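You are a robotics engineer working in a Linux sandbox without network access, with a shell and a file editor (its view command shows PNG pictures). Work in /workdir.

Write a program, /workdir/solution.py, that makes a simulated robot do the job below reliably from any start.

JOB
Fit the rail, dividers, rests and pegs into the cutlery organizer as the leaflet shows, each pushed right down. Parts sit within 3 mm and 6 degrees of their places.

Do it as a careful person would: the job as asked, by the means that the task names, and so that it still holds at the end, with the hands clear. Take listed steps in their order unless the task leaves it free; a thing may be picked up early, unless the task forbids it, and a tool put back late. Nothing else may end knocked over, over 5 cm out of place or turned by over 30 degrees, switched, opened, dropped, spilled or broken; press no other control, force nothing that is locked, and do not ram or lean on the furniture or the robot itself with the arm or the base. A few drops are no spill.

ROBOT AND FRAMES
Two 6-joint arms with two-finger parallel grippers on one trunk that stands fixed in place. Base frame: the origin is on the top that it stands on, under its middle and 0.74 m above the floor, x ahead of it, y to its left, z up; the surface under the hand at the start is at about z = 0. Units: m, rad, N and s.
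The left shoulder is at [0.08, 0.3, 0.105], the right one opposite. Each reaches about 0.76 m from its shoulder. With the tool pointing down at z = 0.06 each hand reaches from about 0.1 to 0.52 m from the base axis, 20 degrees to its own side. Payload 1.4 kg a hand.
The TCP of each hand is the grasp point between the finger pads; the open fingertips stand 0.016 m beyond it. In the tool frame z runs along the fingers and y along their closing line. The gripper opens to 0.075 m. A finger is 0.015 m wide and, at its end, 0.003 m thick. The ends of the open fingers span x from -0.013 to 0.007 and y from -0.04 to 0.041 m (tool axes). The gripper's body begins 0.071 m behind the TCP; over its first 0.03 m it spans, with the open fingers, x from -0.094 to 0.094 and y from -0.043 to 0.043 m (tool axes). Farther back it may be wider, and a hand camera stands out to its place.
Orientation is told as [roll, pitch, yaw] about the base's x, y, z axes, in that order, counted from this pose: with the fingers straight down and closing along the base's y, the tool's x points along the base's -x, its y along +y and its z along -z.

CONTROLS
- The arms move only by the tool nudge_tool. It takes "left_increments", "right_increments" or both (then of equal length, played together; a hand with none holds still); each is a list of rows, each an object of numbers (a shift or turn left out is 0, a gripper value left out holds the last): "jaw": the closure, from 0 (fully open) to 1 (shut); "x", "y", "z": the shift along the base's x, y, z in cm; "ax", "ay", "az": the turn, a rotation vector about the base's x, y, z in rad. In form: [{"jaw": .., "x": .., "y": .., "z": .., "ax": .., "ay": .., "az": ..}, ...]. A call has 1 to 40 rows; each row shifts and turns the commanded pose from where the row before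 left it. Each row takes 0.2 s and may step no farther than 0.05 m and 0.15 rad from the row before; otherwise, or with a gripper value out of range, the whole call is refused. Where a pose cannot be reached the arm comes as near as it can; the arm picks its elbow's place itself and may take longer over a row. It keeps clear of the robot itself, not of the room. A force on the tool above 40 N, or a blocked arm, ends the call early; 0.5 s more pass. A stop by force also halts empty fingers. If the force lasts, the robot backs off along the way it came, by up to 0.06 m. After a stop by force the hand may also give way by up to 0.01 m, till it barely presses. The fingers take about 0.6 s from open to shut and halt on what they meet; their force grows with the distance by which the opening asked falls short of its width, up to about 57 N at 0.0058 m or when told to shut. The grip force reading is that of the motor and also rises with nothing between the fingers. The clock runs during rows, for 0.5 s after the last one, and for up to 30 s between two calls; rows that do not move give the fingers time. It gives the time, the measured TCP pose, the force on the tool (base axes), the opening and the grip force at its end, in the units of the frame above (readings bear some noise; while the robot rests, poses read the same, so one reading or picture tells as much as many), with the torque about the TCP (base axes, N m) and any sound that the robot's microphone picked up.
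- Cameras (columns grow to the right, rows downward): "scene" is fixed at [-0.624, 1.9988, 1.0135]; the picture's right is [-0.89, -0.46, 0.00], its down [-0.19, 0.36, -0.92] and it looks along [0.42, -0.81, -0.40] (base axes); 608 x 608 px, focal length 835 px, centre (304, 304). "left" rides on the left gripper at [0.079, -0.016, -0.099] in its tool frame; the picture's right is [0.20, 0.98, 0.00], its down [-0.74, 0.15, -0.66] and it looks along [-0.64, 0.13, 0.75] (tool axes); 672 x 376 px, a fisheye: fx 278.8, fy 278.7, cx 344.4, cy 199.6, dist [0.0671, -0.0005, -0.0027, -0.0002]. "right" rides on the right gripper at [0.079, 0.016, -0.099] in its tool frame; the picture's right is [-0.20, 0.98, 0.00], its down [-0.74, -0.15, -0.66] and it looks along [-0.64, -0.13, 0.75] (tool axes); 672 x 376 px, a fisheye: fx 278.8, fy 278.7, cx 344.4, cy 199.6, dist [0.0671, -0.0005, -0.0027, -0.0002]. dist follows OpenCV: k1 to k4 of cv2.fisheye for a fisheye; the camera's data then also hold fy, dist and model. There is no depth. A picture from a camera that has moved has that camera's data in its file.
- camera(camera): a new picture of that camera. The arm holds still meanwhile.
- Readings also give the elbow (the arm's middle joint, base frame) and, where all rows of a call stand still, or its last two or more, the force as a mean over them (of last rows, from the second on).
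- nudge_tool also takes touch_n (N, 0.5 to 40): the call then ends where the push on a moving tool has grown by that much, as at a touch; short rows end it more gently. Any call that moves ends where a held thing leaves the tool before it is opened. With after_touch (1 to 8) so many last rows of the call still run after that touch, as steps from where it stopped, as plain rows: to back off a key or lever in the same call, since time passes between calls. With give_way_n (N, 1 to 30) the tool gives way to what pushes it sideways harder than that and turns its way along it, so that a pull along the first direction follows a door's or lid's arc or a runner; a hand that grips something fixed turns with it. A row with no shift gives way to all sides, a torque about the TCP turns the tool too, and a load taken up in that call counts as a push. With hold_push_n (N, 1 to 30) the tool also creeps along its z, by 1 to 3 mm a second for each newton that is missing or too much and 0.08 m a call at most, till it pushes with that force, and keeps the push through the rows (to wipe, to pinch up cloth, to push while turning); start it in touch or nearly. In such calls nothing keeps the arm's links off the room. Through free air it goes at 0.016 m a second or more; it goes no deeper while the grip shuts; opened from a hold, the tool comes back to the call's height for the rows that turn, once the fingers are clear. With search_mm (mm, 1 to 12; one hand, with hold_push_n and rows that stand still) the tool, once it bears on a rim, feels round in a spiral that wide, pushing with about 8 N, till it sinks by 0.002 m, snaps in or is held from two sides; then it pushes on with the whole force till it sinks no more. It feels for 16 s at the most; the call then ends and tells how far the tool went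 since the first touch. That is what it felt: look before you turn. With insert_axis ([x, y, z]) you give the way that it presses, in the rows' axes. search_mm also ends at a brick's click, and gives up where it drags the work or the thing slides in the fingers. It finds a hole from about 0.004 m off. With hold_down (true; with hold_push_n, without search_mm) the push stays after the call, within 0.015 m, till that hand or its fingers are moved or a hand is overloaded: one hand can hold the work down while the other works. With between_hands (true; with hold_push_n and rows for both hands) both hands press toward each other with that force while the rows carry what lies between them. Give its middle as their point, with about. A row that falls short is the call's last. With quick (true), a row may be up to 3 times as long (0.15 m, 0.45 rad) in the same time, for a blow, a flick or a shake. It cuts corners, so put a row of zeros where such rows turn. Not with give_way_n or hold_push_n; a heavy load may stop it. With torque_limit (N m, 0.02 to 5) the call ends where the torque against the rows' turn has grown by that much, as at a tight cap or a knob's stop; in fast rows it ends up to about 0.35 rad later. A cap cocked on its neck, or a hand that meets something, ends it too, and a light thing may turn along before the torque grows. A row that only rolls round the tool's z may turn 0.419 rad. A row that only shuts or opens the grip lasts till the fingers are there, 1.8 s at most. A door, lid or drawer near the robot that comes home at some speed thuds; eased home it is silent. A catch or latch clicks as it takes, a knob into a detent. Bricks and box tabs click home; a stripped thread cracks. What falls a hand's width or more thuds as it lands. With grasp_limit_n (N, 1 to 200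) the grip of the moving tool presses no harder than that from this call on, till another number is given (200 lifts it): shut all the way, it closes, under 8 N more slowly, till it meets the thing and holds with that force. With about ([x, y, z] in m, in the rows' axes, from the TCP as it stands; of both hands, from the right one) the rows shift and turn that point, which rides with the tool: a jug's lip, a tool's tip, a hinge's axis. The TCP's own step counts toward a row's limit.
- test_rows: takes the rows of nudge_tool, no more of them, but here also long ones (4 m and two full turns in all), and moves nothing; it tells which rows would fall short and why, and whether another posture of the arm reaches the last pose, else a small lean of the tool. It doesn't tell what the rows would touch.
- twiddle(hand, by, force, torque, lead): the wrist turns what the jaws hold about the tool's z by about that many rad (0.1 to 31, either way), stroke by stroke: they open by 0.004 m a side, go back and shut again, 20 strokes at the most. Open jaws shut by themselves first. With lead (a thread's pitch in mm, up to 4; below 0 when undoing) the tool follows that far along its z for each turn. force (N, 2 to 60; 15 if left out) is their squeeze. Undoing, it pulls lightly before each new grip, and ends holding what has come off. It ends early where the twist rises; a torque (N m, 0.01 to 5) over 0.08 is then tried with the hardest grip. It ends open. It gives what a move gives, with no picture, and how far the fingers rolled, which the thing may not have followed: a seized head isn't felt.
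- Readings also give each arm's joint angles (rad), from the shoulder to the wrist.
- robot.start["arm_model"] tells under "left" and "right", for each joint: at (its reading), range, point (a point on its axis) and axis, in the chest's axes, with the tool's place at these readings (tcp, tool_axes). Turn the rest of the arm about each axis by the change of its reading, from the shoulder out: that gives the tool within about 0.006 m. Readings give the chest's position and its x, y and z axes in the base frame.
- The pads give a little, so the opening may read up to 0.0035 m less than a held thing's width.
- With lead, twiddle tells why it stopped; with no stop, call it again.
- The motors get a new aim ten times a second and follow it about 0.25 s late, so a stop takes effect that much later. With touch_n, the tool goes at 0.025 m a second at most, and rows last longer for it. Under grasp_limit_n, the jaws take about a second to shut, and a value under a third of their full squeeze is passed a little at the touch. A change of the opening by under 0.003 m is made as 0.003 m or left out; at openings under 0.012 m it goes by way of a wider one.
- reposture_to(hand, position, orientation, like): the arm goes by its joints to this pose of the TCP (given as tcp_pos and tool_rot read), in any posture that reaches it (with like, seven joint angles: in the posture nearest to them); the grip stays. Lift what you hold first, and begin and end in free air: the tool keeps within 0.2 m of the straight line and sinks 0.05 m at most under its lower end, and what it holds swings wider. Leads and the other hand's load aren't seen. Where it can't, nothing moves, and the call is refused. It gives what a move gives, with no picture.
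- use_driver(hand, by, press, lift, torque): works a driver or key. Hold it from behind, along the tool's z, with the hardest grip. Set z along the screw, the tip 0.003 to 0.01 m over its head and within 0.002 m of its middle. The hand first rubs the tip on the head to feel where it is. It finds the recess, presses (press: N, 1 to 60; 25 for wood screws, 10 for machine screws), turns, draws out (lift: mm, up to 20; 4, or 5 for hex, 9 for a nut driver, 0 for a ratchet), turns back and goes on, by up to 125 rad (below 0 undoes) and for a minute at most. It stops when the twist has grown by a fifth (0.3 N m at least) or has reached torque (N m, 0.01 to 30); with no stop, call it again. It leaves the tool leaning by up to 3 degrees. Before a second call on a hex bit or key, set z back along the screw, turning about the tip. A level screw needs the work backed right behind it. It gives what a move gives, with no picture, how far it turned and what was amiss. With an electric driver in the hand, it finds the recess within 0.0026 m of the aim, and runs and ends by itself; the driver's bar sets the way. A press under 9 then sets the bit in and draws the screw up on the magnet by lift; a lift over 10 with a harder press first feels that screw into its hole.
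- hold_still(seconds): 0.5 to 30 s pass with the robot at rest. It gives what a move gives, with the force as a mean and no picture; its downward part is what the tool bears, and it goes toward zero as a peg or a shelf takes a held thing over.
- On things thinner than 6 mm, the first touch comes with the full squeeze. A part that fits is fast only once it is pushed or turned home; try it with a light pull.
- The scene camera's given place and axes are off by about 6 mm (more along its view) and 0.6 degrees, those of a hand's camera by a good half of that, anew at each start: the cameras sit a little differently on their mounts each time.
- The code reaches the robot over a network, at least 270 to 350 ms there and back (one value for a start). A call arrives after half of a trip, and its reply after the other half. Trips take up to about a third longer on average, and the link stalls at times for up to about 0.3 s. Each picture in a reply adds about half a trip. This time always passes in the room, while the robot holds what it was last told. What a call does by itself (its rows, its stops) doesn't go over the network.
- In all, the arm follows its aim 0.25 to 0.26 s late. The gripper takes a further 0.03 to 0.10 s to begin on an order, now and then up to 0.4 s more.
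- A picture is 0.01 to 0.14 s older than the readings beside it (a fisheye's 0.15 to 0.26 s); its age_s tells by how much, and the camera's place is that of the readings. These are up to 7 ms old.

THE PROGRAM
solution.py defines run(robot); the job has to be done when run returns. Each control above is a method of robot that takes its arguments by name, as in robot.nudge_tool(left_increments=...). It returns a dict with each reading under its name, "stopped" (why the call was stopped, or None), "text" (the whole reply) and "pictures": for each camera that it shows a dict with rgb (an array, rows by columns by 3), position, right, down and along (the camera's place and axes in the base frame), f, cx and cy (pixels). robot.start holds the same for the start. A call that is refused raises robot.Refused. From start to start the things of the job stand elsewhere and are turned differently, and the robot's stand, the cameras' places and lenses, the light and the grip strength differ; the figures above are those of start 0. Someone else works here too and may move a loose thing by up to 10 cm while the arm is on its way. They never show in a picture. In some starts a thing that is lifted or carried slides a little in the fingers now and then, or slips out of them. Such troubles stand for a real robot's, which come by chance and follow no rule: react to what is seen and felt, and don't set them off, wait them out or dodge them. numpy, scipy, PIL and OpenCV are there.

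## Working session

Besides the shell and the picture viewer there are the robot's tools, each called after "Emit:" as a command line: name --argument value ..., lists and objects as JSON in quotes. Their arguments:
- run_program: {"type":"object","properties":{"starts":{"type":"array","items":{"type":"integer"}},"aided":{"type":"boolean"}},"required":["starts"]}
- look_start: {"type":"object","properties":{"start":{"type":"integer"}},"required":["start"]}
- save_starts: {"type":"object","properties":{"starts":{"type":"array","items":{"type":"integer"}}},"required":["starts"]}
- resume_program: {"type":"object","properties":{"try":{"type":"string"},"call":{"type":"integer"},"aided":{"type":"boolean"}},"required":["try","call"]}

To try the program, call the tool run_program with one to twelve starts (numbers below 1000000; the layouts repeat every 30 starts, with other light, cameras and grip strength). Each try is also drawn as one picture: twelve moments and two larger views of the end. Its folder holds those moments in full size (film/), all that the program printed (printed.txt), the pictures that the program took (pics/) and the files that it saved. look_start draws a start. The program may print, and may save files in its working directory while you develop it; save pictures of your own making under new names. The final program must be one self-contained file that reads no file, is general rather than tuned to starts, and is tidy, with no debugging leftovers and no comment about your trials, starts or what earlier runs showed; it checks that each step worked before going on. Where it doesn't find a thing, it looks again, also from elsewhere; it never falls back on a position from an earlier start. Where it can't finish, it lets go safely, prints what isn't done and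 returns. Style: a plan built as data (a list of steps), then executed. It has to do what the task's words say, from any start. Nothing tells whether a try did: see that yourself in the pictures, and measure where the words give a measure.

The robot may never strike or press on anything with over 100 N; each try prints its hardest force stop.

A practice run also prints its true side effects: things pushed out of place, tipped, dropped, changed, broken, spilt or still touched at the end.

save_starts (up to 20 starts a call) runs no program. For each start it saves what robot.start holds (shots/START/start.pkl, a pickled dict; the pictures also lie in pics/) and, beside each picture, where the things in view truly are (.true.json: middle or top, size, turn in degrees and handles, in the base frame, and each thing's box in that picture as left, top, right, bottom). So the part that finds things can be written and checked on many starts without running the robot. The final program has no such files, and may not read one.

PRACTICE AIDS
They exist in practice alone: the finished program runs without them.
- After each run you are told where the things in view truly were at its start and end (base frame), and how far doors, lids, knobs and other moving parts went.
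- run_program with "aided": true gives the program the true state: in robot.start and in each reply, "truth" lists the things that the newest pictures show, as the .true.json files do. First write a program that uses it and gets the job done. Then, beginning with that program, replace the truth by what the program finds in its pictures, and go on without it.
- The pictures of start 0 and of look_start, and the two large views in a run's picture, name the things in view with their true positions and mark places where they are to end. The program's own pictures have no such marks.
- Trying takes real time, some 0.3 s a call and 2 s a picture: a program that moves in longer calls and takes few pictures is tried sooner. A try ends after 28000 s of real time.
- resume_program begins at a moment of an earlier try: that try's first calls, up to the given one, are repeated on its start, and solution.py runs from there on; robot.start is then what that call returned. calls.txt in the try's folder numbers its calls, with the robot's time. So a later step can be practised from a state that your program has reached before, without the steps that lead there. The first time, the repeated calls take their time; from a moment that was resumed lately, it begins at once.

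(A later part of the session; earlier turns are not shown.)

```bash
cd /workdir; cat src/c_vision.py src/d_belief.py src/e_hand.py
```

```text
# ---------------------------------------------------------------- pictures

TONES = ("wood", "walnut", "dark")
FINGER_TIP = np.array([(7, 0, 16), (7, 2.8, 16), (-5, 0, 16), (-5, 2.8, 16), (-19, 0, 2), (-19, 2, 2),
                       (7, 0, -12), (7, 7.3, -12), (-28, 0, -12), (-28, 3, -12)]) * MM
FINGER_ROOT = np.array([(7, 0, -12), (7, 7.3, -12), (-28, 0, -12), (-28, 3, -12), (7, 24, -50), (7, 0, -50),
                        (7, 25, -66), (7, 0, -66), (-75, 0, -66), (-75, 10, -66)]) * MM
PALM = np.array([(x, y, z) for x in (7, -90) for y in (-48, 48) for z in (-66, -100)]) * MM


class Picture:
    """One camera picture, with the channels and the edge search that the fits need."""

    def __init__(self, data):
        self.rgb = np.asarray(data["rgb"]).astype(np.float32)
        self.size = np.array(self.rgb.shape[1::-1])
        self.focal = np.array([data["f"], data.get("fy", data["f"])])
        self.centre = np.array([data["cx"], data["cy"]])
        self.dist = data.get("dist")
        self.given = pose(data["position"], np.stack([data["right"], data["down"], data["along"]], 1))
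        self.blind = cv2.dilate((cv2.blur(self.rgb.max(2), (5, 5)) < 6).astype(np.uint8), np.ones((9, 9), np.uint8))
        self._slopes = {}

    def _bend(self, angle):
        if self.dist is None:
            return np.tan(np.minimum(angle, 1.4))
        square, k = np.minimum(angle, 1.6) ** 2, self.dist
        return angle * (1 + square * (k[0] + square * (k[1] + square * (k[2] + square * k[3]))))

    def project(self, points):
        radius = np.maximum(np.hypot(points[..., 0], points[..., 1]), 1e-12)
        scale = self._bend(np.arctan2(radius, points[..., 2])) / radius
        return points[..., :2] * scale[..., None] * self.focal + self.centre

    def rays(self, pixels):
        offset = (np.asarray(pixels) - self.centre) / self.focal
        radius = np.maximum(np.linalg.norm(offset, axis=-1), 1e-12)
        table = np.linspace(0, 1.4, 700)
        angle = np.interp(radius, self._bend(table), table)
        return np.concatenate([offset * (np.sin(angle) / radius)[..., None], np.cos(angle)[..., None]], -1)

    def cover_gripper(self, mount, opening):
        """Mark the pixels that the hand itself fills; `mount` is the camera's pose in the tool frame."""
        pieces = [(piece + (0, opening / 2, 0)) * (1, side, 1) for piece in (FINGER_TIP, FINGER_ROOT) for side in (-1, 1)]
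        mask = np.zeros_like(self.blind)
        for piece in pieces + [PALM]:
            for a, b, c in itertools.combinations(carry(inverse(mount), piece), 3):
                sides = np.linspace([a, b, c], [b, c, a], 5, axis=1).reshape(-1, 3)
                cv2.fillPoly(mask, [np.rint(self.project(sides)).astype(np.int32)], 1)
        self.blind |= cv2.dilate(mask, cv2.getStructuringElement(cv2.MORPH_ELLIPSE, (7, 7)))
        self._slopes.clear()

    def open_at(self, pixels):
        inside = ((pixels > 3) & (pixels < self.size - 4)).all(-1)
        column, row = np.where(inside[..., None], pixels, 0).round().astype(int).T
        return inside & (self.blind[row, column] == 0).T

    def levels(self):
        """Three log-scale pictures, one below the other, in which each of the TONES is bright."""
        red, green, blue = cv2.split(self.rgb)
        return np.vstack([np.log(np.maximum(red - 0.3 * blue, 0) + 15),
                          1.5 * np.log((red + 8) * (blue + 8) / (green + 8) ** 2),
                          -np.log(self.rgb.max(2) + 15)]).astype(np.float32)

    def slopes(self, blur):
        """Direction of the levels' slope at each pixel, with a length near 1 at clear edges."""
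        if blur not in self._slopes:
            known = np.tile(1 - self.blind.astype(np.float32), (len(TONES), 1))
            smooth = cv2.GaussianBlur(self.levels * known, (0, 0), blur) / (cv2.GaussianBlur(known, (0, 0), blur) + 1e-4)
            across, down = (cv2.Sobel(smooth, -1, k, 1 - k) * known * (0.3 * blur) for k in (1, 0))
            length = np.sqrt(across ** 2 + down ** 2 + 0.12 ** 2)
            self._slopes[blur] = cv2.merge([across / length, down / length])
        return self._slopes[blur]

    def find_edges(self, pixels, normals, signed, layer, reach):
        """For each point, the offset along its normal to the likeliest edge, and how clear that is (0 to 1)."""
        step = 0.25 if reach < 3 else 0.5
        offsets = np.arange(-reach - 1.5, reach + 1.6, step, dtype=np.float32)
        line = pixels[:, None].astype(np.float32) + offsets[:, None] * normals[:, None].astype(np.float32)
        along = (normals[:, None, ::-1] * (1, -1)).astype(np.float32)
        colour = sum(cv2.remap(self.rgb, line + k * along, None, cv2.INTER_CUBIC) for k in (-1.2, 0, 1.2)) / 3
        level = cv2.remap(self.levels, line + layer[:, None], None, cv2.INTER_LINEAR)
        span = round(1.5 / step)
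        change = np.linalg.norm(colour[:, span:] - colour[:, :-span], axis=2)
        contrast = change / (np.linalg.norm(colour[:, span:] + colour[:, :-span], axis=2) / 2 + 40)
        wrong_way = signed[:, None] & (level[:, span:] - level[:, :-span] < -0.02)
        offsets = (offsets[span:] + offsets[:-span])[1:-1] / 2
        before, peak, after = change[:, :-2], change[:, 1:-1], change[:, 2:]
        clear = np.clip((contrast[:, 1:-1] - 0.025) / 0.06, 0, 1) * (peak >= before) * (peak > after)
        clear *= np.where(wrong_way[:, 1:-1], 0.15, 1) * np.sqrt(peak / (peak.max(1, keepdims=True) + 1e-6))
        best = np.arange(len(pixels)), (clear * np.exp(-0.5 * (offsets / (0.7 * reach)) ** 2)).argmax(1)
        vertex = 0.5 * (before - after)[best] / np.minimum((before - 2 * peak + after)[best], -1e-6)
        return offsets[best[1]] + step * np.clip(vertex, -1, 1), clear[best]


class Fit:
    """A model's pose in the camera's frame, how well the picture bears it out, and how sharp it is."""

    def __init__(self, frame, support=0.0, count=0, information=None, cost=0.0):
        self.frame, self.support, self.count, self.information, self.cost = frame, support, count, information, cost

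    @property
    def merit(self):
        return self.support * self.count / (self.count + 15) - 0.004 * self.cost


class Contour:
    """The visible edge points of a model at one pose, spaced evenly in the picture.

    A model is a list of (shape, pose in the model's frame). `screens` are the other solids
    that may hide it, as (shape, pose in the camera's frame).
    """

    def __init__(self, picture, model, frame, up, screens, limit):
        self.picture = picture
        pieces = []
        for shape, local in model:
            back = inverse(frame @ local)
            places, steps, bright = shape.outline(back[:3, 3], back[:3, :3] @ up)
            pieces.append((carry(local, places), steps @ local[:3, :3].T, bright @ local[:3, :3].T,
                           np.full(len(places), TONES.index(shape.tone))))
        places, steps, bright, tones = map(np.concatenate, zip(*pieces))
        points = carry(frame, places)
        pixels = picture.project(points)
        lengths = np.linalg.norm(picture.project(points + steps @ frame[:3, :3].T) - pixels, axis=1)
        lengths *= picture.open_at(pixels) & (points[:, 2] > 0.02)
        keep = self._thin(lengths, max(1.5, lengths.sum() / (2.5 * limit)))
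        for shape, where in [(shape, frame @ local) for shape, local in model] + list(screens):
            back = inverse(where)
            keep = keep[~shape.hides(carry(back, points[keep]), back[:3, 3])]
        keep = keep[self._thin(np.ones(len(keep)), max(1, len(keep) / limit))]
        self.places, self.steps, self.bright = places[keep], steps[keep], bright[keep]
        self.signed = self.bright.any(1)
        self.layer = (tones[keep, None] * (0, picture.size[1])).astype(np.float32)

    @staticmethod
    def _thin(lengths, spacing):
        return np.flatnonzero(np.diff(np.floor(np.cumsum(lengths) / spacing), prepend=0))

    def at(self, frame):
        """Pixels, their normals toward the bright side, and the pixels' change with a twist of the pose."""
        points = carry(frame, self.places)
        pixels = self.picture.project(points)
        by_shift = np.stack([(self.picture.project(points + 1e-5 * way) - pixels) / 1e-5 for way in np.eye(3)], 2)
        in_picture = by_shift @ frame[:3, :3]
        normals = unit(np.einsum("nij,nj->ni", in_picture, self.steps))[:, ::-1] * (1, -1)
        normals[np.einsum("ni,nij,nj->n", normals, in_picture, self.bright) < 0] *= -1
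        return pixels, normals, np.concatenate([np.cross(points[:, None], by_shift), by_shift], 2)


def fit_model(picture, model, guess, doubt, up, screens=(), draws=4000, starts=5):
    """Fit the model near `guess` (covariance `doubt`); all poses and `up` are in the camera's frame."""
    contour = Contour(picture, model, guess, up, screens, 260)
    if len(contour.places) < 12:
        return Fit(guess)
    doubt = doubt + 1e-12 * np.eye(6)
    fits = [refine(picture, model, start, guess, doubt, up, screens, (5, 3, 2), 300)
            for start in rough_poses(picture, contour, guess, doubt, draws, starts)]
    best = max(fits, key=lambda fit: fit.merit)
    return refine(picture, model, best.frame, guess, doubt, up, screens, (2, 1.5, 1.2), 900)


def rough_poses(picture, contour, guess, doubt, draws, starts):
    """Try many poses on the blurred picture and give the best few that differ."""
    pixels, normals, motion = contour.at(guess)
    root = np.linalg.cholesky(doubt)
    motion = (motion @ root).reshape(-1, 6).astype(np.float32)
    gauge = motion.T @ motion / len(pixels)
    random = np.random.default_rng(1)

    def scores(trials, blur):
        moved = (trials.astype(np.float32) @ motion.T).reshape(len(trials), -1, 2) + pixels.astype(np.float32)
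        np.clip(moved[..., 1], 0, picture.size[1] - 1, out=moved[..., 1])
        slope = cv2.remap(picture.slopes(blur), moved + contour.layer, None, cv2.INTER_NEAREST)
        across = slope[..., 0] * normals[:, 0].astype(np.float32) + slope[..., 1] * normals[:, 1].astype(np.float32)
        return (across * np.where(contour.signed, abs(across), 0.5 * across)).mean(1) - 0.003 * (trials ** 2).sum(1)

    def distinct(trials, values, count, apart):
        chosen = []
        while len(chosen) < count and np.isfinite(values.max()):
            chosen.append(trials[values.argmax()])
            gaps = trials - chosen[-1]
            values = np.where(((gaps @ gauge) * gaps).sum(1) > apart ** 2, values, -np.inf)
        return np.array(chosen)

    if np.trace(gauge) < 2 ** 2:
        return [guess]
    trials = 1.2 * random.standard_normal((draws, 6))
    trials[0] = 0
    leaders = distinct(trials, scores(trials, 3.5 if np.trace(gauge) > 8 ** 2 else 2), 4 * starts, 4)
    for blur, width in ((3.5, 2.5), (2, 1.5), (2, 1), (1.2, 0.7)):
        near = np.linalg.cholesky(np.linalg.inv(gauge / width ** 2 + 2 * np.eye(6)))
        trials = leaders[:, None] + random.standard_normal((len(leaders), 60, 6)) @ near.T
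        trials[:, 0] = leaders
        values = scores(trials.reshape(-1, 6), blur).reshape(len(leaders), -1)
        leaders = trials[np.arange(len(leaders)), values.argmax(1)]
    return [untwist(root @ trial) @ guess for trial in distinct(leaders, values.max(1), starts, 2.5)]


def refine(picture, model, frame, guess, doubt, up, screens, reaches, limit):
    """Pull the pose onto the nearest edges, by robust least squares."""
    contour = Contour(picture, model, frame, up, screens, limit)
    if len(contour.places) < 12:
        return Fit(frame)
    prior = np.linalg.inv(doubt)
    for reach in reaches:
        pixels, normals, motion = contour.at(frame)
        offsets, clear = picture.find_edges(pixels, normals, contour.signed, contour.layer, reach)
        rows, away, step = np.einsum("ni,nij->nj", normals, motion), twist(frame @ inverse(guess)), np.zeros(6)
        trust = min(1, 100 / len(pixels)) / (0.25 * reach) ** 2
        for _ in range(5):
            weights = trust * clear / (1 + ((offsets - rows @ step) / (0.3 * reach)) ** 2) ** 2
            information = rows.T @ (rows * weights[:, None])
            step = np.linalg.solve(information + prior, rows.T @ (weights * offsets) - prior @ away)
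        frame = untwist(step) @ frame
    support = np.average(np.minimum(2 * clear, 1) * np.exp(-0.5 * ((offsets - rows @ step) / 0.6) ** 2),
                         weights=np.where(contour.signed, 1, 0.6))
    return Fit(frame, support, len(pixels), information, (away + step) @ prior @ (away + step))


# ---------------------------------------------------------------- what is known

class Belief:
    """One Kalman filter over the pose errors of all nodes: arm joints, cameras and things."""

    def __init__(self):
        self.nodes, self.covariance = [], np.zeros((0, 0))

    def relation(self, viewer, node):
        """The node's pose in the viewer's frame, and how its twist there depends on the errors."""
        back = inverse(viewer.frame)
        return back @ node.frame, adjoint(back) @ (node.jacobian() - viewer.jacobian())

    def doubt(self, jacobian):
        return jacobian @ self.covariance @ jacobian.T

    def absorb(self, jacobian, doubt, step, information):
        """Take in a fit that moved by `step` from a guess with covariance `doubt`."""
        link = self.covariance @ jacobian.T
        corrections = link @ np.linalg.solve(doubt, step)
        self.covariance -= link @ np.linalg.solve(np.eye(6) + information @ doubt, information) @ link.T
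        self.covariance = (self.covariance + self.covariance.T) / 2
        for node in self.nodes:
            node.error = node.error @ untwist(corrections[node.slots])


class Node:
    """A frame that hangs on a parent frame by a nominal pose and an estimated error."""

    def __init__(self, belief, parent, local, doubt):
        self.belief, self.slots = belief, slice(6 * len(belief.nodes), 6 * len(belief.nodes) + 6)
        belief.nodes.append(self)
        belief.covariance = np.pad(belief.covariance, (0, 6))
        self.put(parent, local, doubt)

    @property
    def own(self):
        return self.local @ self.error

    @property
    def frame(self):
        return self.own if self.parent is None else self.parent.frame @ self.own

    def jacobian(self):
        result = np.zeros((6, len(self.belief.covariance))) if self.parent is None else self.parent.jacobian()
        result[:, self.slots] += adjoint(self.frame)
        return result

    def put(self, parent, local, doubt):
        """Forget what was known of this node and start from a new guess."""
        self.parent, self.local, self.error = parent, local, np.eye(4)
        self.fade(0, doubt)

    def fade(self, kept, doubt):
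        """Let the error drift: keep this share of it, and fill its covariance up toward `doubt`."""
        self.error = untwist(kept * twist(self.error))
        self.belief.covariance[self.slots] *= kept
        self.belief.covariance[:, self.slots] *= kept
        self.blur((1 - kept ** 2) * doubt)

    def blur(self, doubt):
        self.belief.covariance[self.slots, self.slots] += doubt


class Thing(Node):
    """A solid on the table, in a fixture or in a hand."""

    def __init__(self, belief, name, shape, parent, local, doubt):
        super().__init__(belief, parent, local, doubt)
        self.name, self.shape = name, shape

    def balls_in(self, frame):
        return np.hstack([carry(inverse(frame) @ self.frame, self.shape.balls[:, :3]), self.shape.balls[:, 3:]])


# ---------------------------------------------------------------- arms

UPPER_ARM, FOREARM, WRIST, TOOL = 0.264, (0.245, 0.06), 0.074, np.array([0.044, 0, 0.1663])
DOWN = pose(turn=np.diag([-1.0, 1.0, -1.0]))
FLANGE = DOWN @ pose(TOOL)
JOINT_AXES = np.eye(3)[[2, 1, 1, 1, 0, 2]]
JOINT_SPINS = np.array([np.pad(skew(axis), (0, 1)) for axis in JOINT_AXES])
JOINT_PLACES = np.array([shift(), shift(0.02), shift(z=UPPER_ARM), shift(FOREARM[0], 0, FOREARM[1]), shift(z=-WRIST), shift()])
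JOINT_DOUBTS = (1.0, 1.2, 1.2, 3.0, 1.5, 1.5)
STRAIGHT_ELBOW = math.atan2(FOREARM[1], FOREARM[0]) - math.pi / 2
WANDER = spread(0.25, 1.0)
FULL_OPENING = 75.5 * MM

# Balls (x, y, z, radius) that outline a finger, the gripper's body and the camera, in the tool frame.
FINGER_BALLS = MM * np.vstack([
    along([(6, 1.5, 15, 1.4), (6, 6, -12, 1.5), (6, 10, -20, 2), (5, 22, -50, 3), (5, 23, -64, 4)], 6),
    along([(6, 1.5, -4, 1.5), (5, 3, -60, 3)], 9),
    along([(-3.6, 1.5, 15, 1.4), (-17.5, 1.5, 1, 1.5), (-29.5, 3, -17, 2), (-44, 5, -31, 3), (-64, 7, -48, 4),
           (-92, 9, -66, 5)], 7),
    along([(-8, 4, -4, 1.5), (-12, 8, -22, 2), (-28, 15, -50, 4)], 9)])
BODY_BALLS = MM * np.vstack([
    along([(6, -40, -72, 8), (-96, -40, -72, 8), (-96, 40, -72, 8), (6, 40, -72, 8), (6, -40, -72, 8)], 18),
    [(x, y, -86, 24) for x in (-78, -44, -10) for y in (-25, 0, 25)],
    [(-43, 0, z, 38) for z in (-115, -145, -175)]])
CAMERA_BALLS = MM * np.array([(87, 16, -110, 21), (62, 12, -120, 13), (40, 9, -120, 13), (18, 6, -120, 13)])
NO_BALLS = np.zeros((0, 4))
ARM_RADIUS = 0.04


def links(joints):
    angles = np.asarray(joints)[..., None, None]
    return JOINT_PLACES + np.sin(angles) * JOINT_SPINS + (1 - np.cos(angles)) * (JOINT_SPINS @ JOINT_SPINS)


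class Hand:
    """An arm with its gripper and camera.

    Joint angles are kept as turns about JOINT_AXES. A pose is "read" as the motors report it,
    or "true" as the belief has it; `aim` holds the joint angles that the robot was last told.
    The kinematics take single poses or stacks of them.
    """

    def __init__(self, robot, belief, name):
        self.robot, self.name, self.side = robot, name, 1 if name == "left" else -1
        self.foot = np.array([0.06, 0.3 * self.side, 0.105])
        ranges = np.array(robot.start["arm_model"][name]["range"])
        self.low, self.high = np.sort([self._turns(column) for column in ranges.T], axis=0)
        self.low[2] = max(self.low[2], STRAIGHT_ELBOW + 0.25)
        self.chain = [Node(belief, None, pose(self.foot), spread((0.5, 1.0, 0.3), 5))]
        for axis, doubt in zip(JOINT_AXES, JOINT_DOUBTS):
            self.chain.append(Node(belief, self.chain[-1], np.eye(4), spread(axis * doubt + 0.05, 0.4)))
        self.tool = Node(belief, self.chain[-1], FLANGE, WANDER)
        mount = turn(z=-self.side * 11.67 * DEG) @ turn(y=-41.07 * DEG) @ turn(z=90 * DEG)
        self.camera = Node(belief, self.tool, shift(0.0792, -0.0163 * self.side, -0.099) @ mount, spread(0.35, (2, 2, 4.5)))
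        self.home = np.array([1.15 * self.side, -0.15, 0.0, -0.4, 0.0, 0.0])
        self.joints = self.load = self.view = None
        self.take(robot.start)
        self.aim = self.joints

    def _turns(self, angles):
        heading, shoulder, _, elbow, bend, swing, roll = angles
        return np.array([-self.side * heading, shoulder, elbow - math.pi / 2, bend - math.pi / 2,
                         self.side * (swing - math.pi / 2), self.side * roll])

    def take(self, reply):
        """Follow the readings of a reply."""
        joints = self._turns(reply[self.name + "_joint angles"])
        if self.joints is not None:
            self.tool.fade(math.exp(-norm(joints - self.joints) / 0.8), WANDER)
        self.joints = joints
        for node, link in zip(self.chain[1:], links(joints)):
            node.local = link
        self.opening = reply[self.name + "_gripper_width"]
        self.force = np.array(reply[self.name + "_ft_force"])

    def read_pose(self, joints):
        return functools.reduce(np.matmul, np.moveaxis(links(joints), -3, 0), pose(self.foot)) @ FLANGE

    def true_frames(self, joints):
        """The true frames of the foot, of the six joints and of the tool."""
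        frames = [self.chain[0].frame]
        for node, link in zip(self.chain[1:], np.moveaxis(links(joints), -3, 0)):
            frames.append(frames[-1] @ link @ node.error)
        return frames + [frames[-1] @ FLANGE @ self.tool.error]

    def true_pose(self, joints):
        return self.true_frames(joints)[-1]

    def _joints_for(self, read):
        x, y, z = np.moveaxis(read[..., :3, 3] - read[..., :3, :3] @ TOOL - self.foot, -1, 0)
        heading = np.arctan2(y, x)
        rows = np.moveaxis((read @ DOWN)[..., :3, :3], (-2, -1), (0, 1))
        ahead, aside = np.cos(heading) * rows[0] + np.sin(heading) * rows[1], np.cos(heading) * rows[1] - np.sin(heading) * rows[0]
        pitch = np.arctan2(ahead[2], rows[2, 2])
        out, up = np.hypot(x, y) - JOINT_PLACES[1, 0, 3] + WRIST * np.sin(pitch), z + WRIST * np.cos(pitch)
        forearm = math.hypot(*FOREARM)
        bend = np.arccos(np.clip((out ** 2 + up ** 2 - UPPER_ARM ** 2 - forearm ** 2) / (2 * UPPER_ARM * forearm), -1, 1))
        shoulder = np.arctan2(out, up) - np.arctan2(forearm * np.sin(bend), UPPER_ARM + forearm * np.cos(bend))
        elbow = bend + STRAIGHT_ELBOW
        return np.stack([heading, shoulder, elbow, pitch - shoulder - elbow,
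                         np.arcsin(np.clip(-aside[2], -1, 1)), np.arctan2(aside[0], aside[1])], -1)

    def solve(self, goal):
        """Joint angles that truly bring the tool to `goal`; out of reach, their slack is negative."""
        joints = self._joints_for(goal)
        for _ in range(3):
            joints = self._joints_for(goal @ inverse(self.true_pose(joints)) @ self.read_pose(joints))
        return joints

    def slack(self, joints):
        """How far the nearest joint is from its stop."""
        return (np.minimum(joints - self.low, self.high - joints) * (1, 1, 0.5, 1, 1, 1)).min(-1)

    def balls(self, joints, opening, load):
        """Balls (x, y, z, radius) round the gripper with its load, the forearm and the upper arm."""
        frames, body = self.true_frames(joints), np.vstack([BODY_BALLS, CAMERA_BALLS * (1, -self.side, 1, 1), load])
        shut = np.vstack([FINGER_BALLS, FINGER_BALLS * (1, -1, 1, 1), body])
        sides = np.repeat([(0, 0.5, 0), (0, -0.5, 0), (0, 0, 0)], [len(FINGER_BALLS)] * 2 + [len(body)], axis=0)
        shoulder, elbow, wrist = (frame[..., :3, 3] for frame in frames[2:5])
        groups = ((carry(frames[-1], shut[:, :3] + np.multiply.outer(opening, sides)), shut[:, 3:]),
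                  (np.linspace(wrist, elbow, 6, axis=-2), ARM_RADIUS), (np.linspace(elbow, shoulder, 6, axis=-2), ARM_RADIUS))
        return [np.concatenate([centres, radii + 0 * centres[..., :1]], -1) for centres, radii in groups]

    def load_balls(self):
        return NO_BALLS if self.load is None else self.load.balls_in(self.tool.frame)

    def play(self, path=(), jaw=None, pace=1.0, pause=0, **options):
        """Move the aim through a list of joint angles, then stand still for `pause` rows."""
        poses = [self.read_pose(self.aim)]
        for start, end in zip([self.aim, *path], path):
            count = 1
            while True:
                steps = self.read_pose(np.linspace(start, end, count + 1))
                size = max(max(norm(b[:3, 3] - a[:3, 3]) / 0.04, norm(rotvec(b @ inverse(a))) / 0.13)
                           for a, b in zip(steps, steps[1:])) / pace
                if size <= 1:
                    break
                count = max(count + 1, math.ceil(count * size))
            poses.extend(steps[1:])
        rows = [dict(zip(("x", "y", "z", "ax", "ay", "az"), map(float, (*(b - a)[:3, 3] * 100, *rotvec(b @ inverse(a))))))
                for a, b in zip(poses, poses[1:])] + [{"x": 0.0} for _ in range(pause)]
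        rows = rows or [{}]
        if jaw is not None:
            rows[0]["jaw"] = min(1.0, max(0.0, 1 - jaw / FULL_OPENING))
        for first in range(0, len(rows), 40):
            reply = self.robot.nudge_tool(**{self.name + "_increments": rows[first:first + 40]}, **options)
            self.take(reply)
            if reply["stopped"] or "out of reach" in reply["text"]:
                self.aim = self.joints
                raise Trouble(f"the {self.name} arm was stopped: {reply['stopped'] or 'out of reach'}")
        self.aim = path[-1] if len(path) else self.aim
```

```bash
cd /workdir; cat src/f_room.py src/g_bench.py
```

```text
# ---------------------------------------------------------------- room to move

MAST = Shape([(-50, 50, -50, 50, 0, 70), (-250, 35, -40, 40, 0, 900)])
ARM_BASE = Shape([(-38, 38, -102, 102, 0, 12), (-42, 42, -42, 42, 0, 130)])
RESTING_ARM = Shape([(-60, 50, -85, 50, 100, 450), (0, 260, 0, 500, 200, 450)])
LEAFLET = Shape([(0, 200, -320, 320, 0, 310)])
UNSEEN = Shape([(-100, 700, -900, 900, 0, 95), (530, 700, -900, 900, 0, 300),
                (-300, 0, 420, 900, 0, 900), (-300, 0, -900, -420, 0, 900)])
SURROUNDINGS = Shape([(680, 900, -1200, 1200, 0, 900), (-300, 0, 720, 1200, 0, 900), (-300, 0, -1200, -720, 0, 900)])
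LEAFLET_LEAN = 26 * DEG
FAR = 0.025
BERTH = 0.015
RAISE = np.array([0, -0.8, 0.1, 0.2, 0, 0])


class Room:
    """Tells how near an arm would come to the table, the things and the robot, and finds ways round them.

    Only one arm works at a time; the other is taken to be at its home.
    """

    def __init__(self, hands, things):
        self.hands, self.things = hands, things
        self.robot = [(MAST, np.eye(4))] + [(ARM_BASE, shift(*hand.foot[:2])) for hand in hands]
        self.fences = [(UNSEEN, np.eye(4))]
        self.random = np.random.default_rng(0)

    def solids(self, skip=()):
        return self.robot + self.fences + [(thing.shape, thing.frame) for thing in self.things if thing not in skip]

    @staticmethod
    def ball_gaps(balls, solids):
        """The gap between each ball and the nearest solid; gaps over FAR are told as FAR."""
        centres, radii = balls[..., :3], balls[..., 3]
        gaps = np.full(radii.shape, FAR)
        low, high = (centres - radii[..., None]).reshape(-1, 3).min(0), (centres + radii[..., None]).reshape(-1, 3).max(0)
        for shape, frame in solids:
            corners = carry(frame, shape.corners)
            if (corners.min(0) < high + FAR).all() and (corners.max(0) > low - FAR).all():
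                gaps = np.minimum(gaps, shape.distance(carry(inverse(frame), centres), FAR + radii) - radii)
        return gaps

    def gap(self, hand, joints, opening, load=NO_BALLS, skip=()):
        """The smallest gap round the arm at each of a stack of joint angles."""
        gripper, forearm, upper_arm = hand.balls(joints, opening, load)
        balls = np.concatenate([gripper, forearm], -2)
        other_arm = RESTING_ARM, np.diag([1, -hand.side, 1, 1]) @ shift(hand.foot[0], abs(hand.foot[1]))
        gaps = np.minimum(self.ball_gaps(balls, self.solids(skip) + [other_arm]), balls[..., 2] - balls[..., 3])
        offsets = gripper[..., None, :3] - upper_arm[..., None, :, :3]
        own = np.sqrt(np.einsum("...k,...k", offsets, offsets)).min(-1) - gripper[..., 3] - ARM_RADIUS
        return np.minimum(gaps.min(-1), own.min(-1))

    def route(self, hand, goal, opening):
        """Joint angles that lead to the goal with a berth that narrows only toward the ends, or None."""
        load, skip = hand.load_balls(), [hand.load]
        ends = np.array([hand.aim, goal])
        end_poses = hand.true_pose(ends)
        end_gaps = self.gap(hand, ends, opening, load, skip)
        probes = np.vstack([[(0, 0, 0), (0.09, 0, -0.11), (-0.09, 0, -0.07)], load[::max(1, len(load) // 4), :3]])

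        def free(a, b):
            sweep = np.linalg.norm(np.diff(carry(hand.true_pose(np.linspace(a, b, 5)), probes), axis=0), axis=2).sum(0).max()
            steps = np.linspace(a, b, 3 + int(sweep / 0.008))
            away = np.linalg.norm(hand.true_pose(steps)[:, None, :3, 3] - end_poses[:, :3, 3], axis=2)
            needed = np.minimum((end_gaps - 0.7 * MM + 0.25 * np.maximum(away - 0.03, 0)).min(1), BERTH)
            return all((self.gap(hand, steps[some], opening, load, skip) >= needed[some]).all()
                       for some in (slice(2, None, 5), slice(None)))

        if free(*ends):
            return [goal]
        trees = [[[ends[0]]], [[ends[1]]]]
        for attempt in range(500):
            side = attempt % 2
            if attempt < 8:
                stem, joints = trees[side][0], hand.solve(shift(z=0.025 * (attempt // 2 + 1)) @ end_poses[side])
            else:
                stem = trees[side][self.random.integers(len(trees[side]))]
                jump = self.random.uniform(0.03, min(0.6, 0.1 + attempt / 300)) * (RAISE + 0.5 * self.random.standard_normal(6))
                joints = np.clip(stem[-1] + jump, hand.low + 0.07, hand.high - 0.07)
            if hand.slack(joints) < 0.02 or not free(stem[-1], joints):
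                continue
            trees[side].append(stem + [joints])
            partners = sorted(trees[1 - side], key=lambda branch: 0.05 * norm(branch[-1] - joints) - hand.true_pose(branch[-1])[2, 3])
            for partner in partners[:2]:
                if free(joints, partner[-1]):
                    path = (stem + [joints] + partner[::-1])[::1 - 2 * side]
                    for k in range(len(path) - 2, 0, -1):
                        if free(path[k - 1], path[k + 1]):
                            del path[k]
                    return path[1:]
        return None

    def paced(self, hand, path, opening):
        """The path cut into steps of one row each, the shorter the nearer the arm is to something."""
        corners = np.array([hand.aim, *path])
        fine = np.vstack([np.linspace(a, b, 2 + int(norm(b - a) / 0.02))[1:] for a, b in zip(corners, corners[1:])])
        places = hand.true_pose(np.vstack([corners[:1], fine]))[:, :3, 3]
        lengths = np.maximum(np.linalg.norm(np.diff(places, axis=0), axis=1),
                             0.25 * abs(np.diff(fine, axis=0, prepend=corners[:1])).max(1))
        to_corner = np.linalg.norm(places[1:, None] - hand.true_pose(corners)[:, :3, 3], axis=2).min(1)
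        strides = np.minimum(1.5 * self.gap(hand, fine, opening, hand.load_balls(), [hand.load]), 0.01 + 0.6 * to_corner)
        rows = np.append(0, np.cumsum(lengths / np.clip(strides, 0.007, 0.035)))
        marks = np.linspace(0, rows[-1], math.ceil(rows[-1]) + 1)[1:]
        return list(np.stack([np.interp(marks, rows, column) for column in np.vstack([corners[:1], fine]).T], 1))

    def travel(self, hand, goal, jaw=None):
        """Take the arm to these joint angles, after the other has gone home."""
        for other in self.hands:
            if other is not hand and goal is not hand.home and norm(other.aim - other.home) > 0.01:
                self.travel(other, other.home)
        opening = max(hand.opening, jaw or 0)
        path = self.route(hand, goal, opening)
        if path is None:
            raise Trouble(f"no free way for the {hand.name} arm")
        hand.play(self.paced(hand, path, opening), jaw=jaw, pause=2)


# ---------------------------------------------------------------- looking

CELL = 0.005
TABLE = np.stack(np.meshgrid(np.arange(-0.1, 0.7, CELL), np.arange(-0.95, 0.95, CELL), [0.0]), -1)[:, :, 0]
TABLE_REACH = 0.6
NARROW = 14 * MM
LOOK_LOW, LOOK_HIGH = np.array([-0.9, -0.9, -1.0, -1.2, -1.0, -1.9]), np.array([0.9, 1.1, 1.0, -0.1, 1.0, 1.9])
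GRAIN = spread(0.03, 0.1)
SNUG = spread(0.2, 0.2)
NUDGED = spread((0, 0, 1.5), (5, 5, 0))

# What the kit's two stands hold at first: (name, shape, x, y, z in mm).
STOCK = {
    RACK: [("rail", RAIL, 55, RACK_SLOTS[3], 6)] + [("long divider", LONG_DIVIDER, 0, y, 6) for y in RACK_SLOTS[:3]],
    BOARD: [("short divider", SHORT_DIVIDER, 88, y, 6) for y in (-35, 35)]
    + [("peg", PEG, x, y, BOARD_TOP) for x in (-45, 10) for y in (-55, 0, 55)],
}

TOPS = {TRAY: RIM * MM, RACK: 50 * MM, BOARD: BOARD_TOP * MM}
EDGE_WEIGHT = 4

# The ways in which a loose part can come to rest on the table.
ATTITUDES = {
    REST: [shift(z=PIN * MM), shift(z=BOARD_TOP * MM), shift(z=8.9 * MM) @ turn(x=90 * DEG),
           shift(z=10.3 * MM) @ turn(y=26.8 * DEG)],
    PEG: [shift(z=8.9 * MM) @ turn(x=90 * DEG)],
    **dict.fromkeys((RAIL, LONG_DIVIDER, SHORT_DIVIDER), [shift()]),
}


class View(Picture):
    """A picture by a hand's camera; it holds good till that hand moves."""

    def __init__(self, hand, data):
        super().__init__(data)
        self.hand = hand
        self.cover_gripper(hand.camera.own, hand.opening)

    def pixels(self, points):
        return self.project(carry(inverse(self.hand.camera.frame), points))

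    def point_at(self, pixel, height):
        camera = self.hand.camera.frame
        ray = camera[:3, :3] @ self.rays(pixel)
        return camera[:3, 3] + ray * (height - camera[2, 3]) / min(ray[2], -0.05)

    def silhouette(self, shape, frame):
        mask = np.zeros_like(self.blind)
        for box in shape.solids:
            corners = carry(inverse(self.hand.camera.frame) @ frame, list(itertools.product(*box)))
            if corners[:, 2].min() > 0.005:
                cv2.fillConvexPoly(mask, cv2.convexHull(np.rint(self.project(corners)).astype(np.int32)), 1)
        return mask

    def table_map(self, height):
        """The table from above, in three channels: whether wood stands this high, and the doubled angle of edges there."""
        wood = np.where(self.rgb[..., 0] > 1.25 * self.rgb[..., 2] + 3, 1, -1).astype(np.float32) * (self.blind == 0)
        low, high = (self.pixels(TABLE + (0, 0, z)).astype(np.float32) for z in (2 * MM, height))
        stands = np.minimum(*(cv2.remap(wood, pixels, None, cv2.INTER_LINEAR) for pixels in (low, high)))
        fine = cv2.resize(high, None, fx=4, fy=4)
        shade = cv2.GaussianBlur(cv2.remap(self.levels[:self.size[1]], fine, None, cv2.INTER_LINEAR), (0, 0), 1)
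        slope = (cv2.Sobel(shade, -1, 1, 0) + 1j * cv2.Sobel(shade, -1, 0, 1)) * cv2.remap(abs(wood), fine, None, cv2.INTER_NEAREST)
        edges = slope ** 2 / (abs(slope) ** 2 + 0.25 ** 2)
        channels = [cv2.GaussianBlur(cv2.resize(part, stands.shape[::-1], interpolation=cv2.INTER_AREA), (0, 0), 0.8)
                    for part in (edges.real, edges.imag)]
        return cv2.merge([stands, *channels]) * (np.linalg.norm(TABLE - self.hand.camera.frame[:3, 3], axis=2) < 0.75)[..., None]

    def walnut_mask(self):
        red, green, blue = cv2.split(cv2.GaussianBlur(self.rgb, (0, 0), 1) + 4)
        mask = ((red * blue > 1.0 * green ** 2) & (red > 1.15 * green) & (self.blind == 0)).astype(np.uint8)
        return cv2.morphologyEx(mask, cv2.MORPH_OPEN, np.ones((3, 3), np.uint8))


class Bench:
    """The things on the table: finds them, and keeps track of them from picture to picture."""

    def __init__(self, robot):
        self.robot, self.belief, self.things = robot, Belief(), []
        self.hands = [Hand(robot, self.belief, name) for name in HANDS]
        self.room = Room(self.hands, self.things)
        self.random = np.random.default_rng(0)
        self.uncalibrated, self.leads, self.middle = list(self.hands), [], 0.0
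        self.tray, self.rack, self.board = (self.add(*kind) for kind in (("organizer", TRAY), ("rack", RACK), ("board", BOARD)))
        for stand in (self.rack, self.board):
            for name, shape, *place in STOCK[stand.shape]:
                self.add(name, shape, stand, pose(np.array(place) * MM))
        for hand in self.hands:
            self.picture(hand, robot.start)

    def add(self, name, shape, parent=None, local=shift(z=-1)):
        """A new thing; till it's found, it is kept out of the way under the table."""
        self.things.append(Thing(self.belief, name, shape, parent, local, SNUG))
        return self.things[-1]

    def picture(self, hand, reply=None):
        data = (reply or self.robot.camera(camera=hand.name))["pictures"][hand.name]
        if hand in self.uncalibrated and hand.opening > FULL_OPENING - 1 * MM:
            guess, jacobian = self.belief.relation(hand.camera, hand.tool)
            doubt = self.belief.doubt(jacobian) + GRAIN
            fit = fit_model(Picture(data), [(FINGERTIPS, np.eye(4))], guess, doubt, UP)
            if fit.support > 0.7:
                self.belief.absorb(jacobian, doubt, twist(fit.frame @ inverse(guess)), fit.information)
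                self.uncalibrated.remove(hand)
        hand.view = View(hand, data)
        return hand.view

    def model(self, thing):
        return [(thing.shape, np.eye(4))] + [(part.shape, part.own) for part in self.things if part.parent is thing]

    def fit(self, view, thing, upset=0):
        """Fit the thing and what it holds, allowing for an upset of this covariance."""
        back = inverse(view.hand.camera.frame)
        guess, jacobian = self.belief.relation(view.hand.camera, thing)
        doubt = self.belief.doubt(jacobian) + adjoint(guess) @ (GRAIN + upset) @ adjoint(guess).T
        others = [(other.shape, other.frame) for other in self.things if thing not in (other, other.parent)]
        screens = [(shape, back @ frame) for shape, frame in others + self.room.robot]
        fit = fit_model(view, self.model(thing), guess, doubt, back[:3, 2], screens)
        fit.upset, fit.news = upset, (jacobian, doubt, twist(fit.frame @ inverse(guess)), fit.information)
        return fit

    def accept(self, thing, fit, least):
        if fit.support < least or fit.count < 25 or fit.cost > 40:
            return False
        thing.blur(fit.upset)
        self.belief.absorb(*fit.news)
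        return True

    def see(self, view, thing, *upsets, least=0.45):
        """Correct the thing's pose by the picture; an upset is believed only if it fits clearly better."""
        best = self.fit(view, thing)
        for upset in upsets:
            if best.support < 0.8 or best.cost > 12:
                wider = self.fit(view, thing, upset)
                if wider.merit > best.merit + 0.05:
                    best = wider
        return self.accept(thing, best, least)

    def recognise(self, view, thing, guesses, least):
        """Try the thing at each of these rough poses on the table, and keep the one that fits."""
        def suppose(frame):
            thing.put(None, frame, spread((0.1, 0.1, 30), (100, 100, 0.2), level(frame)))
            guess, jacobian = self.belief.relation(view.hand.camera, thing)
            middle = carry(guess, (thing.shape.low + thing.shape.high) / 2)
            across = unit(np.cross(middle, (0, 1, 0)))
            sight = pose(middle, np.stack([across, np.cross(unit(middle), across), unit(middle)], 1))
            size = norm(thing.shape.high - thing.shape.low) / MM
            blob = spread(2 + 300 / size, (2 + size / 70, 2 + size / 70, 100), sight)
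            self.belief.absorb(jacobian, self.belief.doubt(jacobian) + GRAIN, np.zeros(6), inverse(blob))
            return self.fit(view, thing)

        before = thing.parent, thing.own
        if guesses and self.accept(thing, suppose(max(guesses, key=lambda frame: suppose(frame).merit)), least):
            return True
        thing.put(*before, NUDGED + SNUG)
        return False

    def sights(self, view, cameras, points, distance, solids=()):
        """How well each camera pose shows each point, from 0 to 1."""
        local = carry(inverse(cameras), points)
        lengths = np.linalg.norm(local, axis=-1)
        steep = np.clip(((cameras[:, None, 2, 3] - points[:, 2]) / lengths - 0.35) / 0.4, 0, 1)
        result = view.open_at(view.project(local)) * steep * np.exp(-3 * np.log(lengths / distance) ** 2)
        result *= np.clip(2.5 * local[..., 2] / lengths - 1, 0, 1)
        for (row, camera), (shape, frame) in itertools.product(zip(result, cameras), solids):
            row *= ~shape.hides(carry(inverse(frame), points), carry(inverse(frame), camera[:3, 3]))
        return result

    def screens(self, skip=()):
        return self.room.robot + [(thing.shape, thing.frame) for thing in self.things
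                                  if thing.parent not in [hand.tool for hand in self.hands] and thing not in skip]

    def look(self, points, distance, weights=None, skip=()):
        """Take a picture from where a camera best shows the points from about this distance."""
        weights = np.full(len(points), 1 / len(points)) if weights is None else weights / weights.sum()
        options = []
        for hand in self.hands:
            joints = self.random.uniform(LOOK_LOW, LOOK_HIGH, (12000, 6))
            joints[:, 0] += math.atan2(*(weights @ points - hand.foot)[1::-1])
            cameras = hand.true_pose(joints) @ hand.camera.own
            toward = weights @ points - cameras[:, :3, 3]
            promise = (unit(toward) * cameras[:, :3, 2]).sum(1) - unit(toward)[:, 2]
            promise -= abs(np.log(np.linalg.norm(toward, axis=1) / distance)) + 9 * (hand.slack(joints) < 0.06)
            joints, cameras = (both[np.argsort(-promise)[:400]] for both in (joints, cameras))
            toll = 0.03 * np.linalg.norm(joints - hand.aim, axis=1) + 0.15 * (hand.load is not None)
            toll += 9 * (self.room.gap(hand, joints, hand.opening, hand.load_balls(), [hand.load]) < 0.02)
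            best = np.argsort(toll - self.sights(hand.view, cameras, points, distance) @ weights)[:12]
            worth = self.sights(hand.view, cameras[best], points, distance, self.screens(skip)) @ weights - toll[best]
            options += [(value, hand, joints[k]) for value, k in zip(worth, best) if value > -1]
        for _, hand, joints in sorted(options, key=lambda option: -option[0])[:4]:
            with contextlib.suppress(Trouble):
                self.room.travel(hand, joints, None if hand.load or hand in self.uncalibrated else NARROW)
                return self.picture(hand)
        raise Trouble("no camera can be brought to look")

    def look_at(self, thing, frame, distance):
        return self.look(carry(frame, thing.shape.corners), distance, skip=self.things)

    def footprint(self, view, fixture):
        """Where on the table the fixture's outline and top edges best match the picture, as (score, pose)."""
        model = self.model(fixture)
        corners = [carry(local, shape.corners)[:, :2] / CELL for shape, local in model]
        half = round(np.linalg.norm(np.vstack(corners), axis=1).max()) + 4
        inside = np.zeros((2 * half + 1,) * 2, np.uint8)
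        for outline in corners:
            cv2.fillConvexPoly(inside, cv2.convexHull(np.rint(outline + half).astype(np.int32)), 1)
        ring = cv2.dilate(inside, np.ones((7, 7), np.uint8)) - inside
        places = np.vstack([carry(local, shape.edges[:, :3]) for shape, local in model])
        ways = np.vstack([shape.edges[:, 3:6] @ local[:3, :3].T for shape, local in model])
        top = abs(places[:, 2] - TOPS[fixture.shape]) < 0.7 * MM
        edges = np.zeros(inside.shape, complex)
        np.add.at(edges, tuple(np.rint(places[top, 1::-1] / CELL + half).astype(int).T), -(ways[top, 0] + 1j * ways[top, 1]) ** 2)
        area, edges = inside / inside.sum() - ring / ring.sum(), EDGE_WEIGHT * edges / top.sum()
        table = np.pad(view.table_map(TOPS[fixture.shape]), ((half, half), (half, half), (0, 0)))
        found = []
        for angle in range(0, 360, 3):
            turned = edges * np.exp(2j * angle * DEG)
            template = cv2.warpAffine(np.dstack([area, turned.real, turned.imag]).astype(np.float32),
                                      cv2.getRotationMatrix2D((half, half), -angle, 1), inside.shape)
            _, score, _, (column, row) = cv2.minMaxLoc(cv2.matchTemplate(table, template, cv2.TM_CCORR))
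            found.append((score, flat(*TABLE[row, column, :2], angle * DEG)))
        return max(found, key=lambda match: match[0])

    def scan(self, fixtures):
        """Look along the table and give the likeliest rough pose of each fixture."""
        matches = [[] for _ in fixtures]
        for y in (0.5, 0.17, -0.17, -0.5):
            view = self.look(np.array([(0.3 + a, y + b, 0) for a in (-0.15, 0, 0.15) for b in (-0.2, 0, 0.2)]), 0.42, skip=self.things)
            for fixture, found in zip(fixtures, matches):
                found.append(self.footprint(view, fixture))
        return [max(found, key=lambda match: match[0])[1] for found in matches]

    def find_fixture(self, fixture, hint):
        for attempt in range(6):
            if attempt in (2, 4):
                hint, = self.scan([fixture])
            view = self.look_at(fixture, hint, 0.36)
            _, hint = self.footprint(view, fixture)
            if self.recognise(view, fixture, [hint, hint @ turn(z=math.pi)], 0.55):
                return
        raise Trouble(f"the {fixture.name} can't be found")

    def blobs(self, view, part):
        """Patches of walnut that no known thing explains, as (mask, middle on the table)."""
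        mask = view.walnut_mask()
        for thing in self.things:
            if thing is not part and (thing.shape.tone == "walnut" or thing.shape is RAIL):
                mask &= 1 - cv2.dilate(view.silhouette(thing.shape, thing.frame), np.ones((7, 7), np.uint8))
        count, labels, stats, middles = cv2.connectedComponentsWithStats(mask)
        found = []
        for k in range(1, count):
            point = view.point_at(middles[k], 0.02)
            area = stats[k, cv2.CC_STAT_AREA] * (norm(point - view.hand.camera.frame[:3, 3]) / view.focal[0] / MM) ** 2
            on_table = -0.09 < point[0] < 0.52 and abs(point[1] - self.middle) < TABLE_REACH + 0.05
            if 250 < area < 4000 and stats[k, cv2.CC_STAT_AREA] > 60 and on_table:
                found.append(((labels == k).astype(np.uint8), point))
        return found

    def likely_poses(self, view, shape, mask):
        """The few resting poses of the shape whose silhouettes best cover the mask."""
        centre, pixel = (shape.low + shape.high) / 2, np.argwhere(mask).mean(0)[::-1]
        scored = []
        for attitude, angle in itertools.product(ATTITUDES[shape], range(0, 360, 12)):
            frame = turn(z=angle * DEG) @ attitude
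            frame = pose(view.point_at(pixel, carry(frame, centre)[2]) - carry(frame, centre)) @ frame
            silhouette = view.silhouette(shape, frame) & (view.blind == 0)
            if angle < 180 or attitude[2, 2] < 0.99:
                scored.append(((silhouette & mask).sum() / (silhouette | mask).sum(), frame))
        return [frame for _, frame in sorted(scored, key=lambda pair: -pair[0])[:8]]

    def find_part(self, part, near):
        """Search the table for a loose part, from this point outward."""
        part.put(None, shift(z=-1), SNUG)
        unseen = TABLE[::8, ::8].reshape(-1, 3) + (0, 0, 0.025)
        unseen = unseen[(unseen[:, 0] < 0.5) & (abs(unseen[:, 1] - self.middle) < TABLE_REACH)]
        unseen = unseen[self.room.ball_gaps(np.pad(unseen, ((0, 0), (0, 1))), self.room.solids()) > 0.005]
        weights = np.exp(-np.linalg.norm(unseen - near, axis=1) / 0.08)
        for _ in range(14):
            while self.leads:
                point = self.leads.pop(int(np.argmin([norm(lead - near) for lead in self.leads])))
                if self.examine(part, point):
                    return
            some = np.argsort(-weights)[:100]
            view = self.look(unseen[some], 0.28, weights[some])
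            self.see(view, self.board, NUDGED)
            weights *= 1 - 0.995 * np.minimum(2.5 * self.sights(view, view.hand.camera.frame[None], unseen, 0.28, self.screens())[0], 1)
            self.leads = [point for _, point in self.blobs(view, part)]
        raise Trouble(f"a {part.name} can't be found")

    def examine(self, part, point):
        """Take a close look at a patch of walnut, and tell whether it is this part."""
        for _ in range(2):
            view = self.look(point + 0.02 * np.array([(1, 1, 0), (1, -1, 0), (-1, 1, 0), (-1, -1, 0), (0, 0, 0.8)]), 0.19)
            close = [mask for mask, middle in self.blobs(view, part) if norm(middle - point) < 0.04]
            if not close:
                return False
            if self.recognise(view, part, [frame for mask in close for frame in self.likely_poses(view, part.shape, mask)], 0.5):
                return True
        return False

    def survey(self):
        """Find the organizer, the two stands and the loose rests."""
        for hand in self.hands:
            hand.play([np.append(hand.aim[0], hand.home[1:]), hand.home], pace=0.8)
        fixtures = [self.tray, self.rack, self.board]
        for fixture, hint in zip(fixtures, self.scan(fixtures)):
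            self.find_fixture(fixture, hint)
        self.middle = (self.rack.frame[1, 3] + self.board.frame[1, 3]) / 2
        front = max(carry(fixture.frame, fixture.shape.corners)[:, 0].max() for fixture in fixtures) + 0.015
        self.room.fences = [(SURROUNDINGS, shift(y=self.middle)),
                            (LEAFLET, shift(front, self.tray.frame[1, 3]) @ turn(y=LEAFLET_LEAN))]
        for _ in REST_HOLES:
            self.find_part(self.add("rest", REST), carry(self.board.frame, (-0.12, 0, 0)))
```

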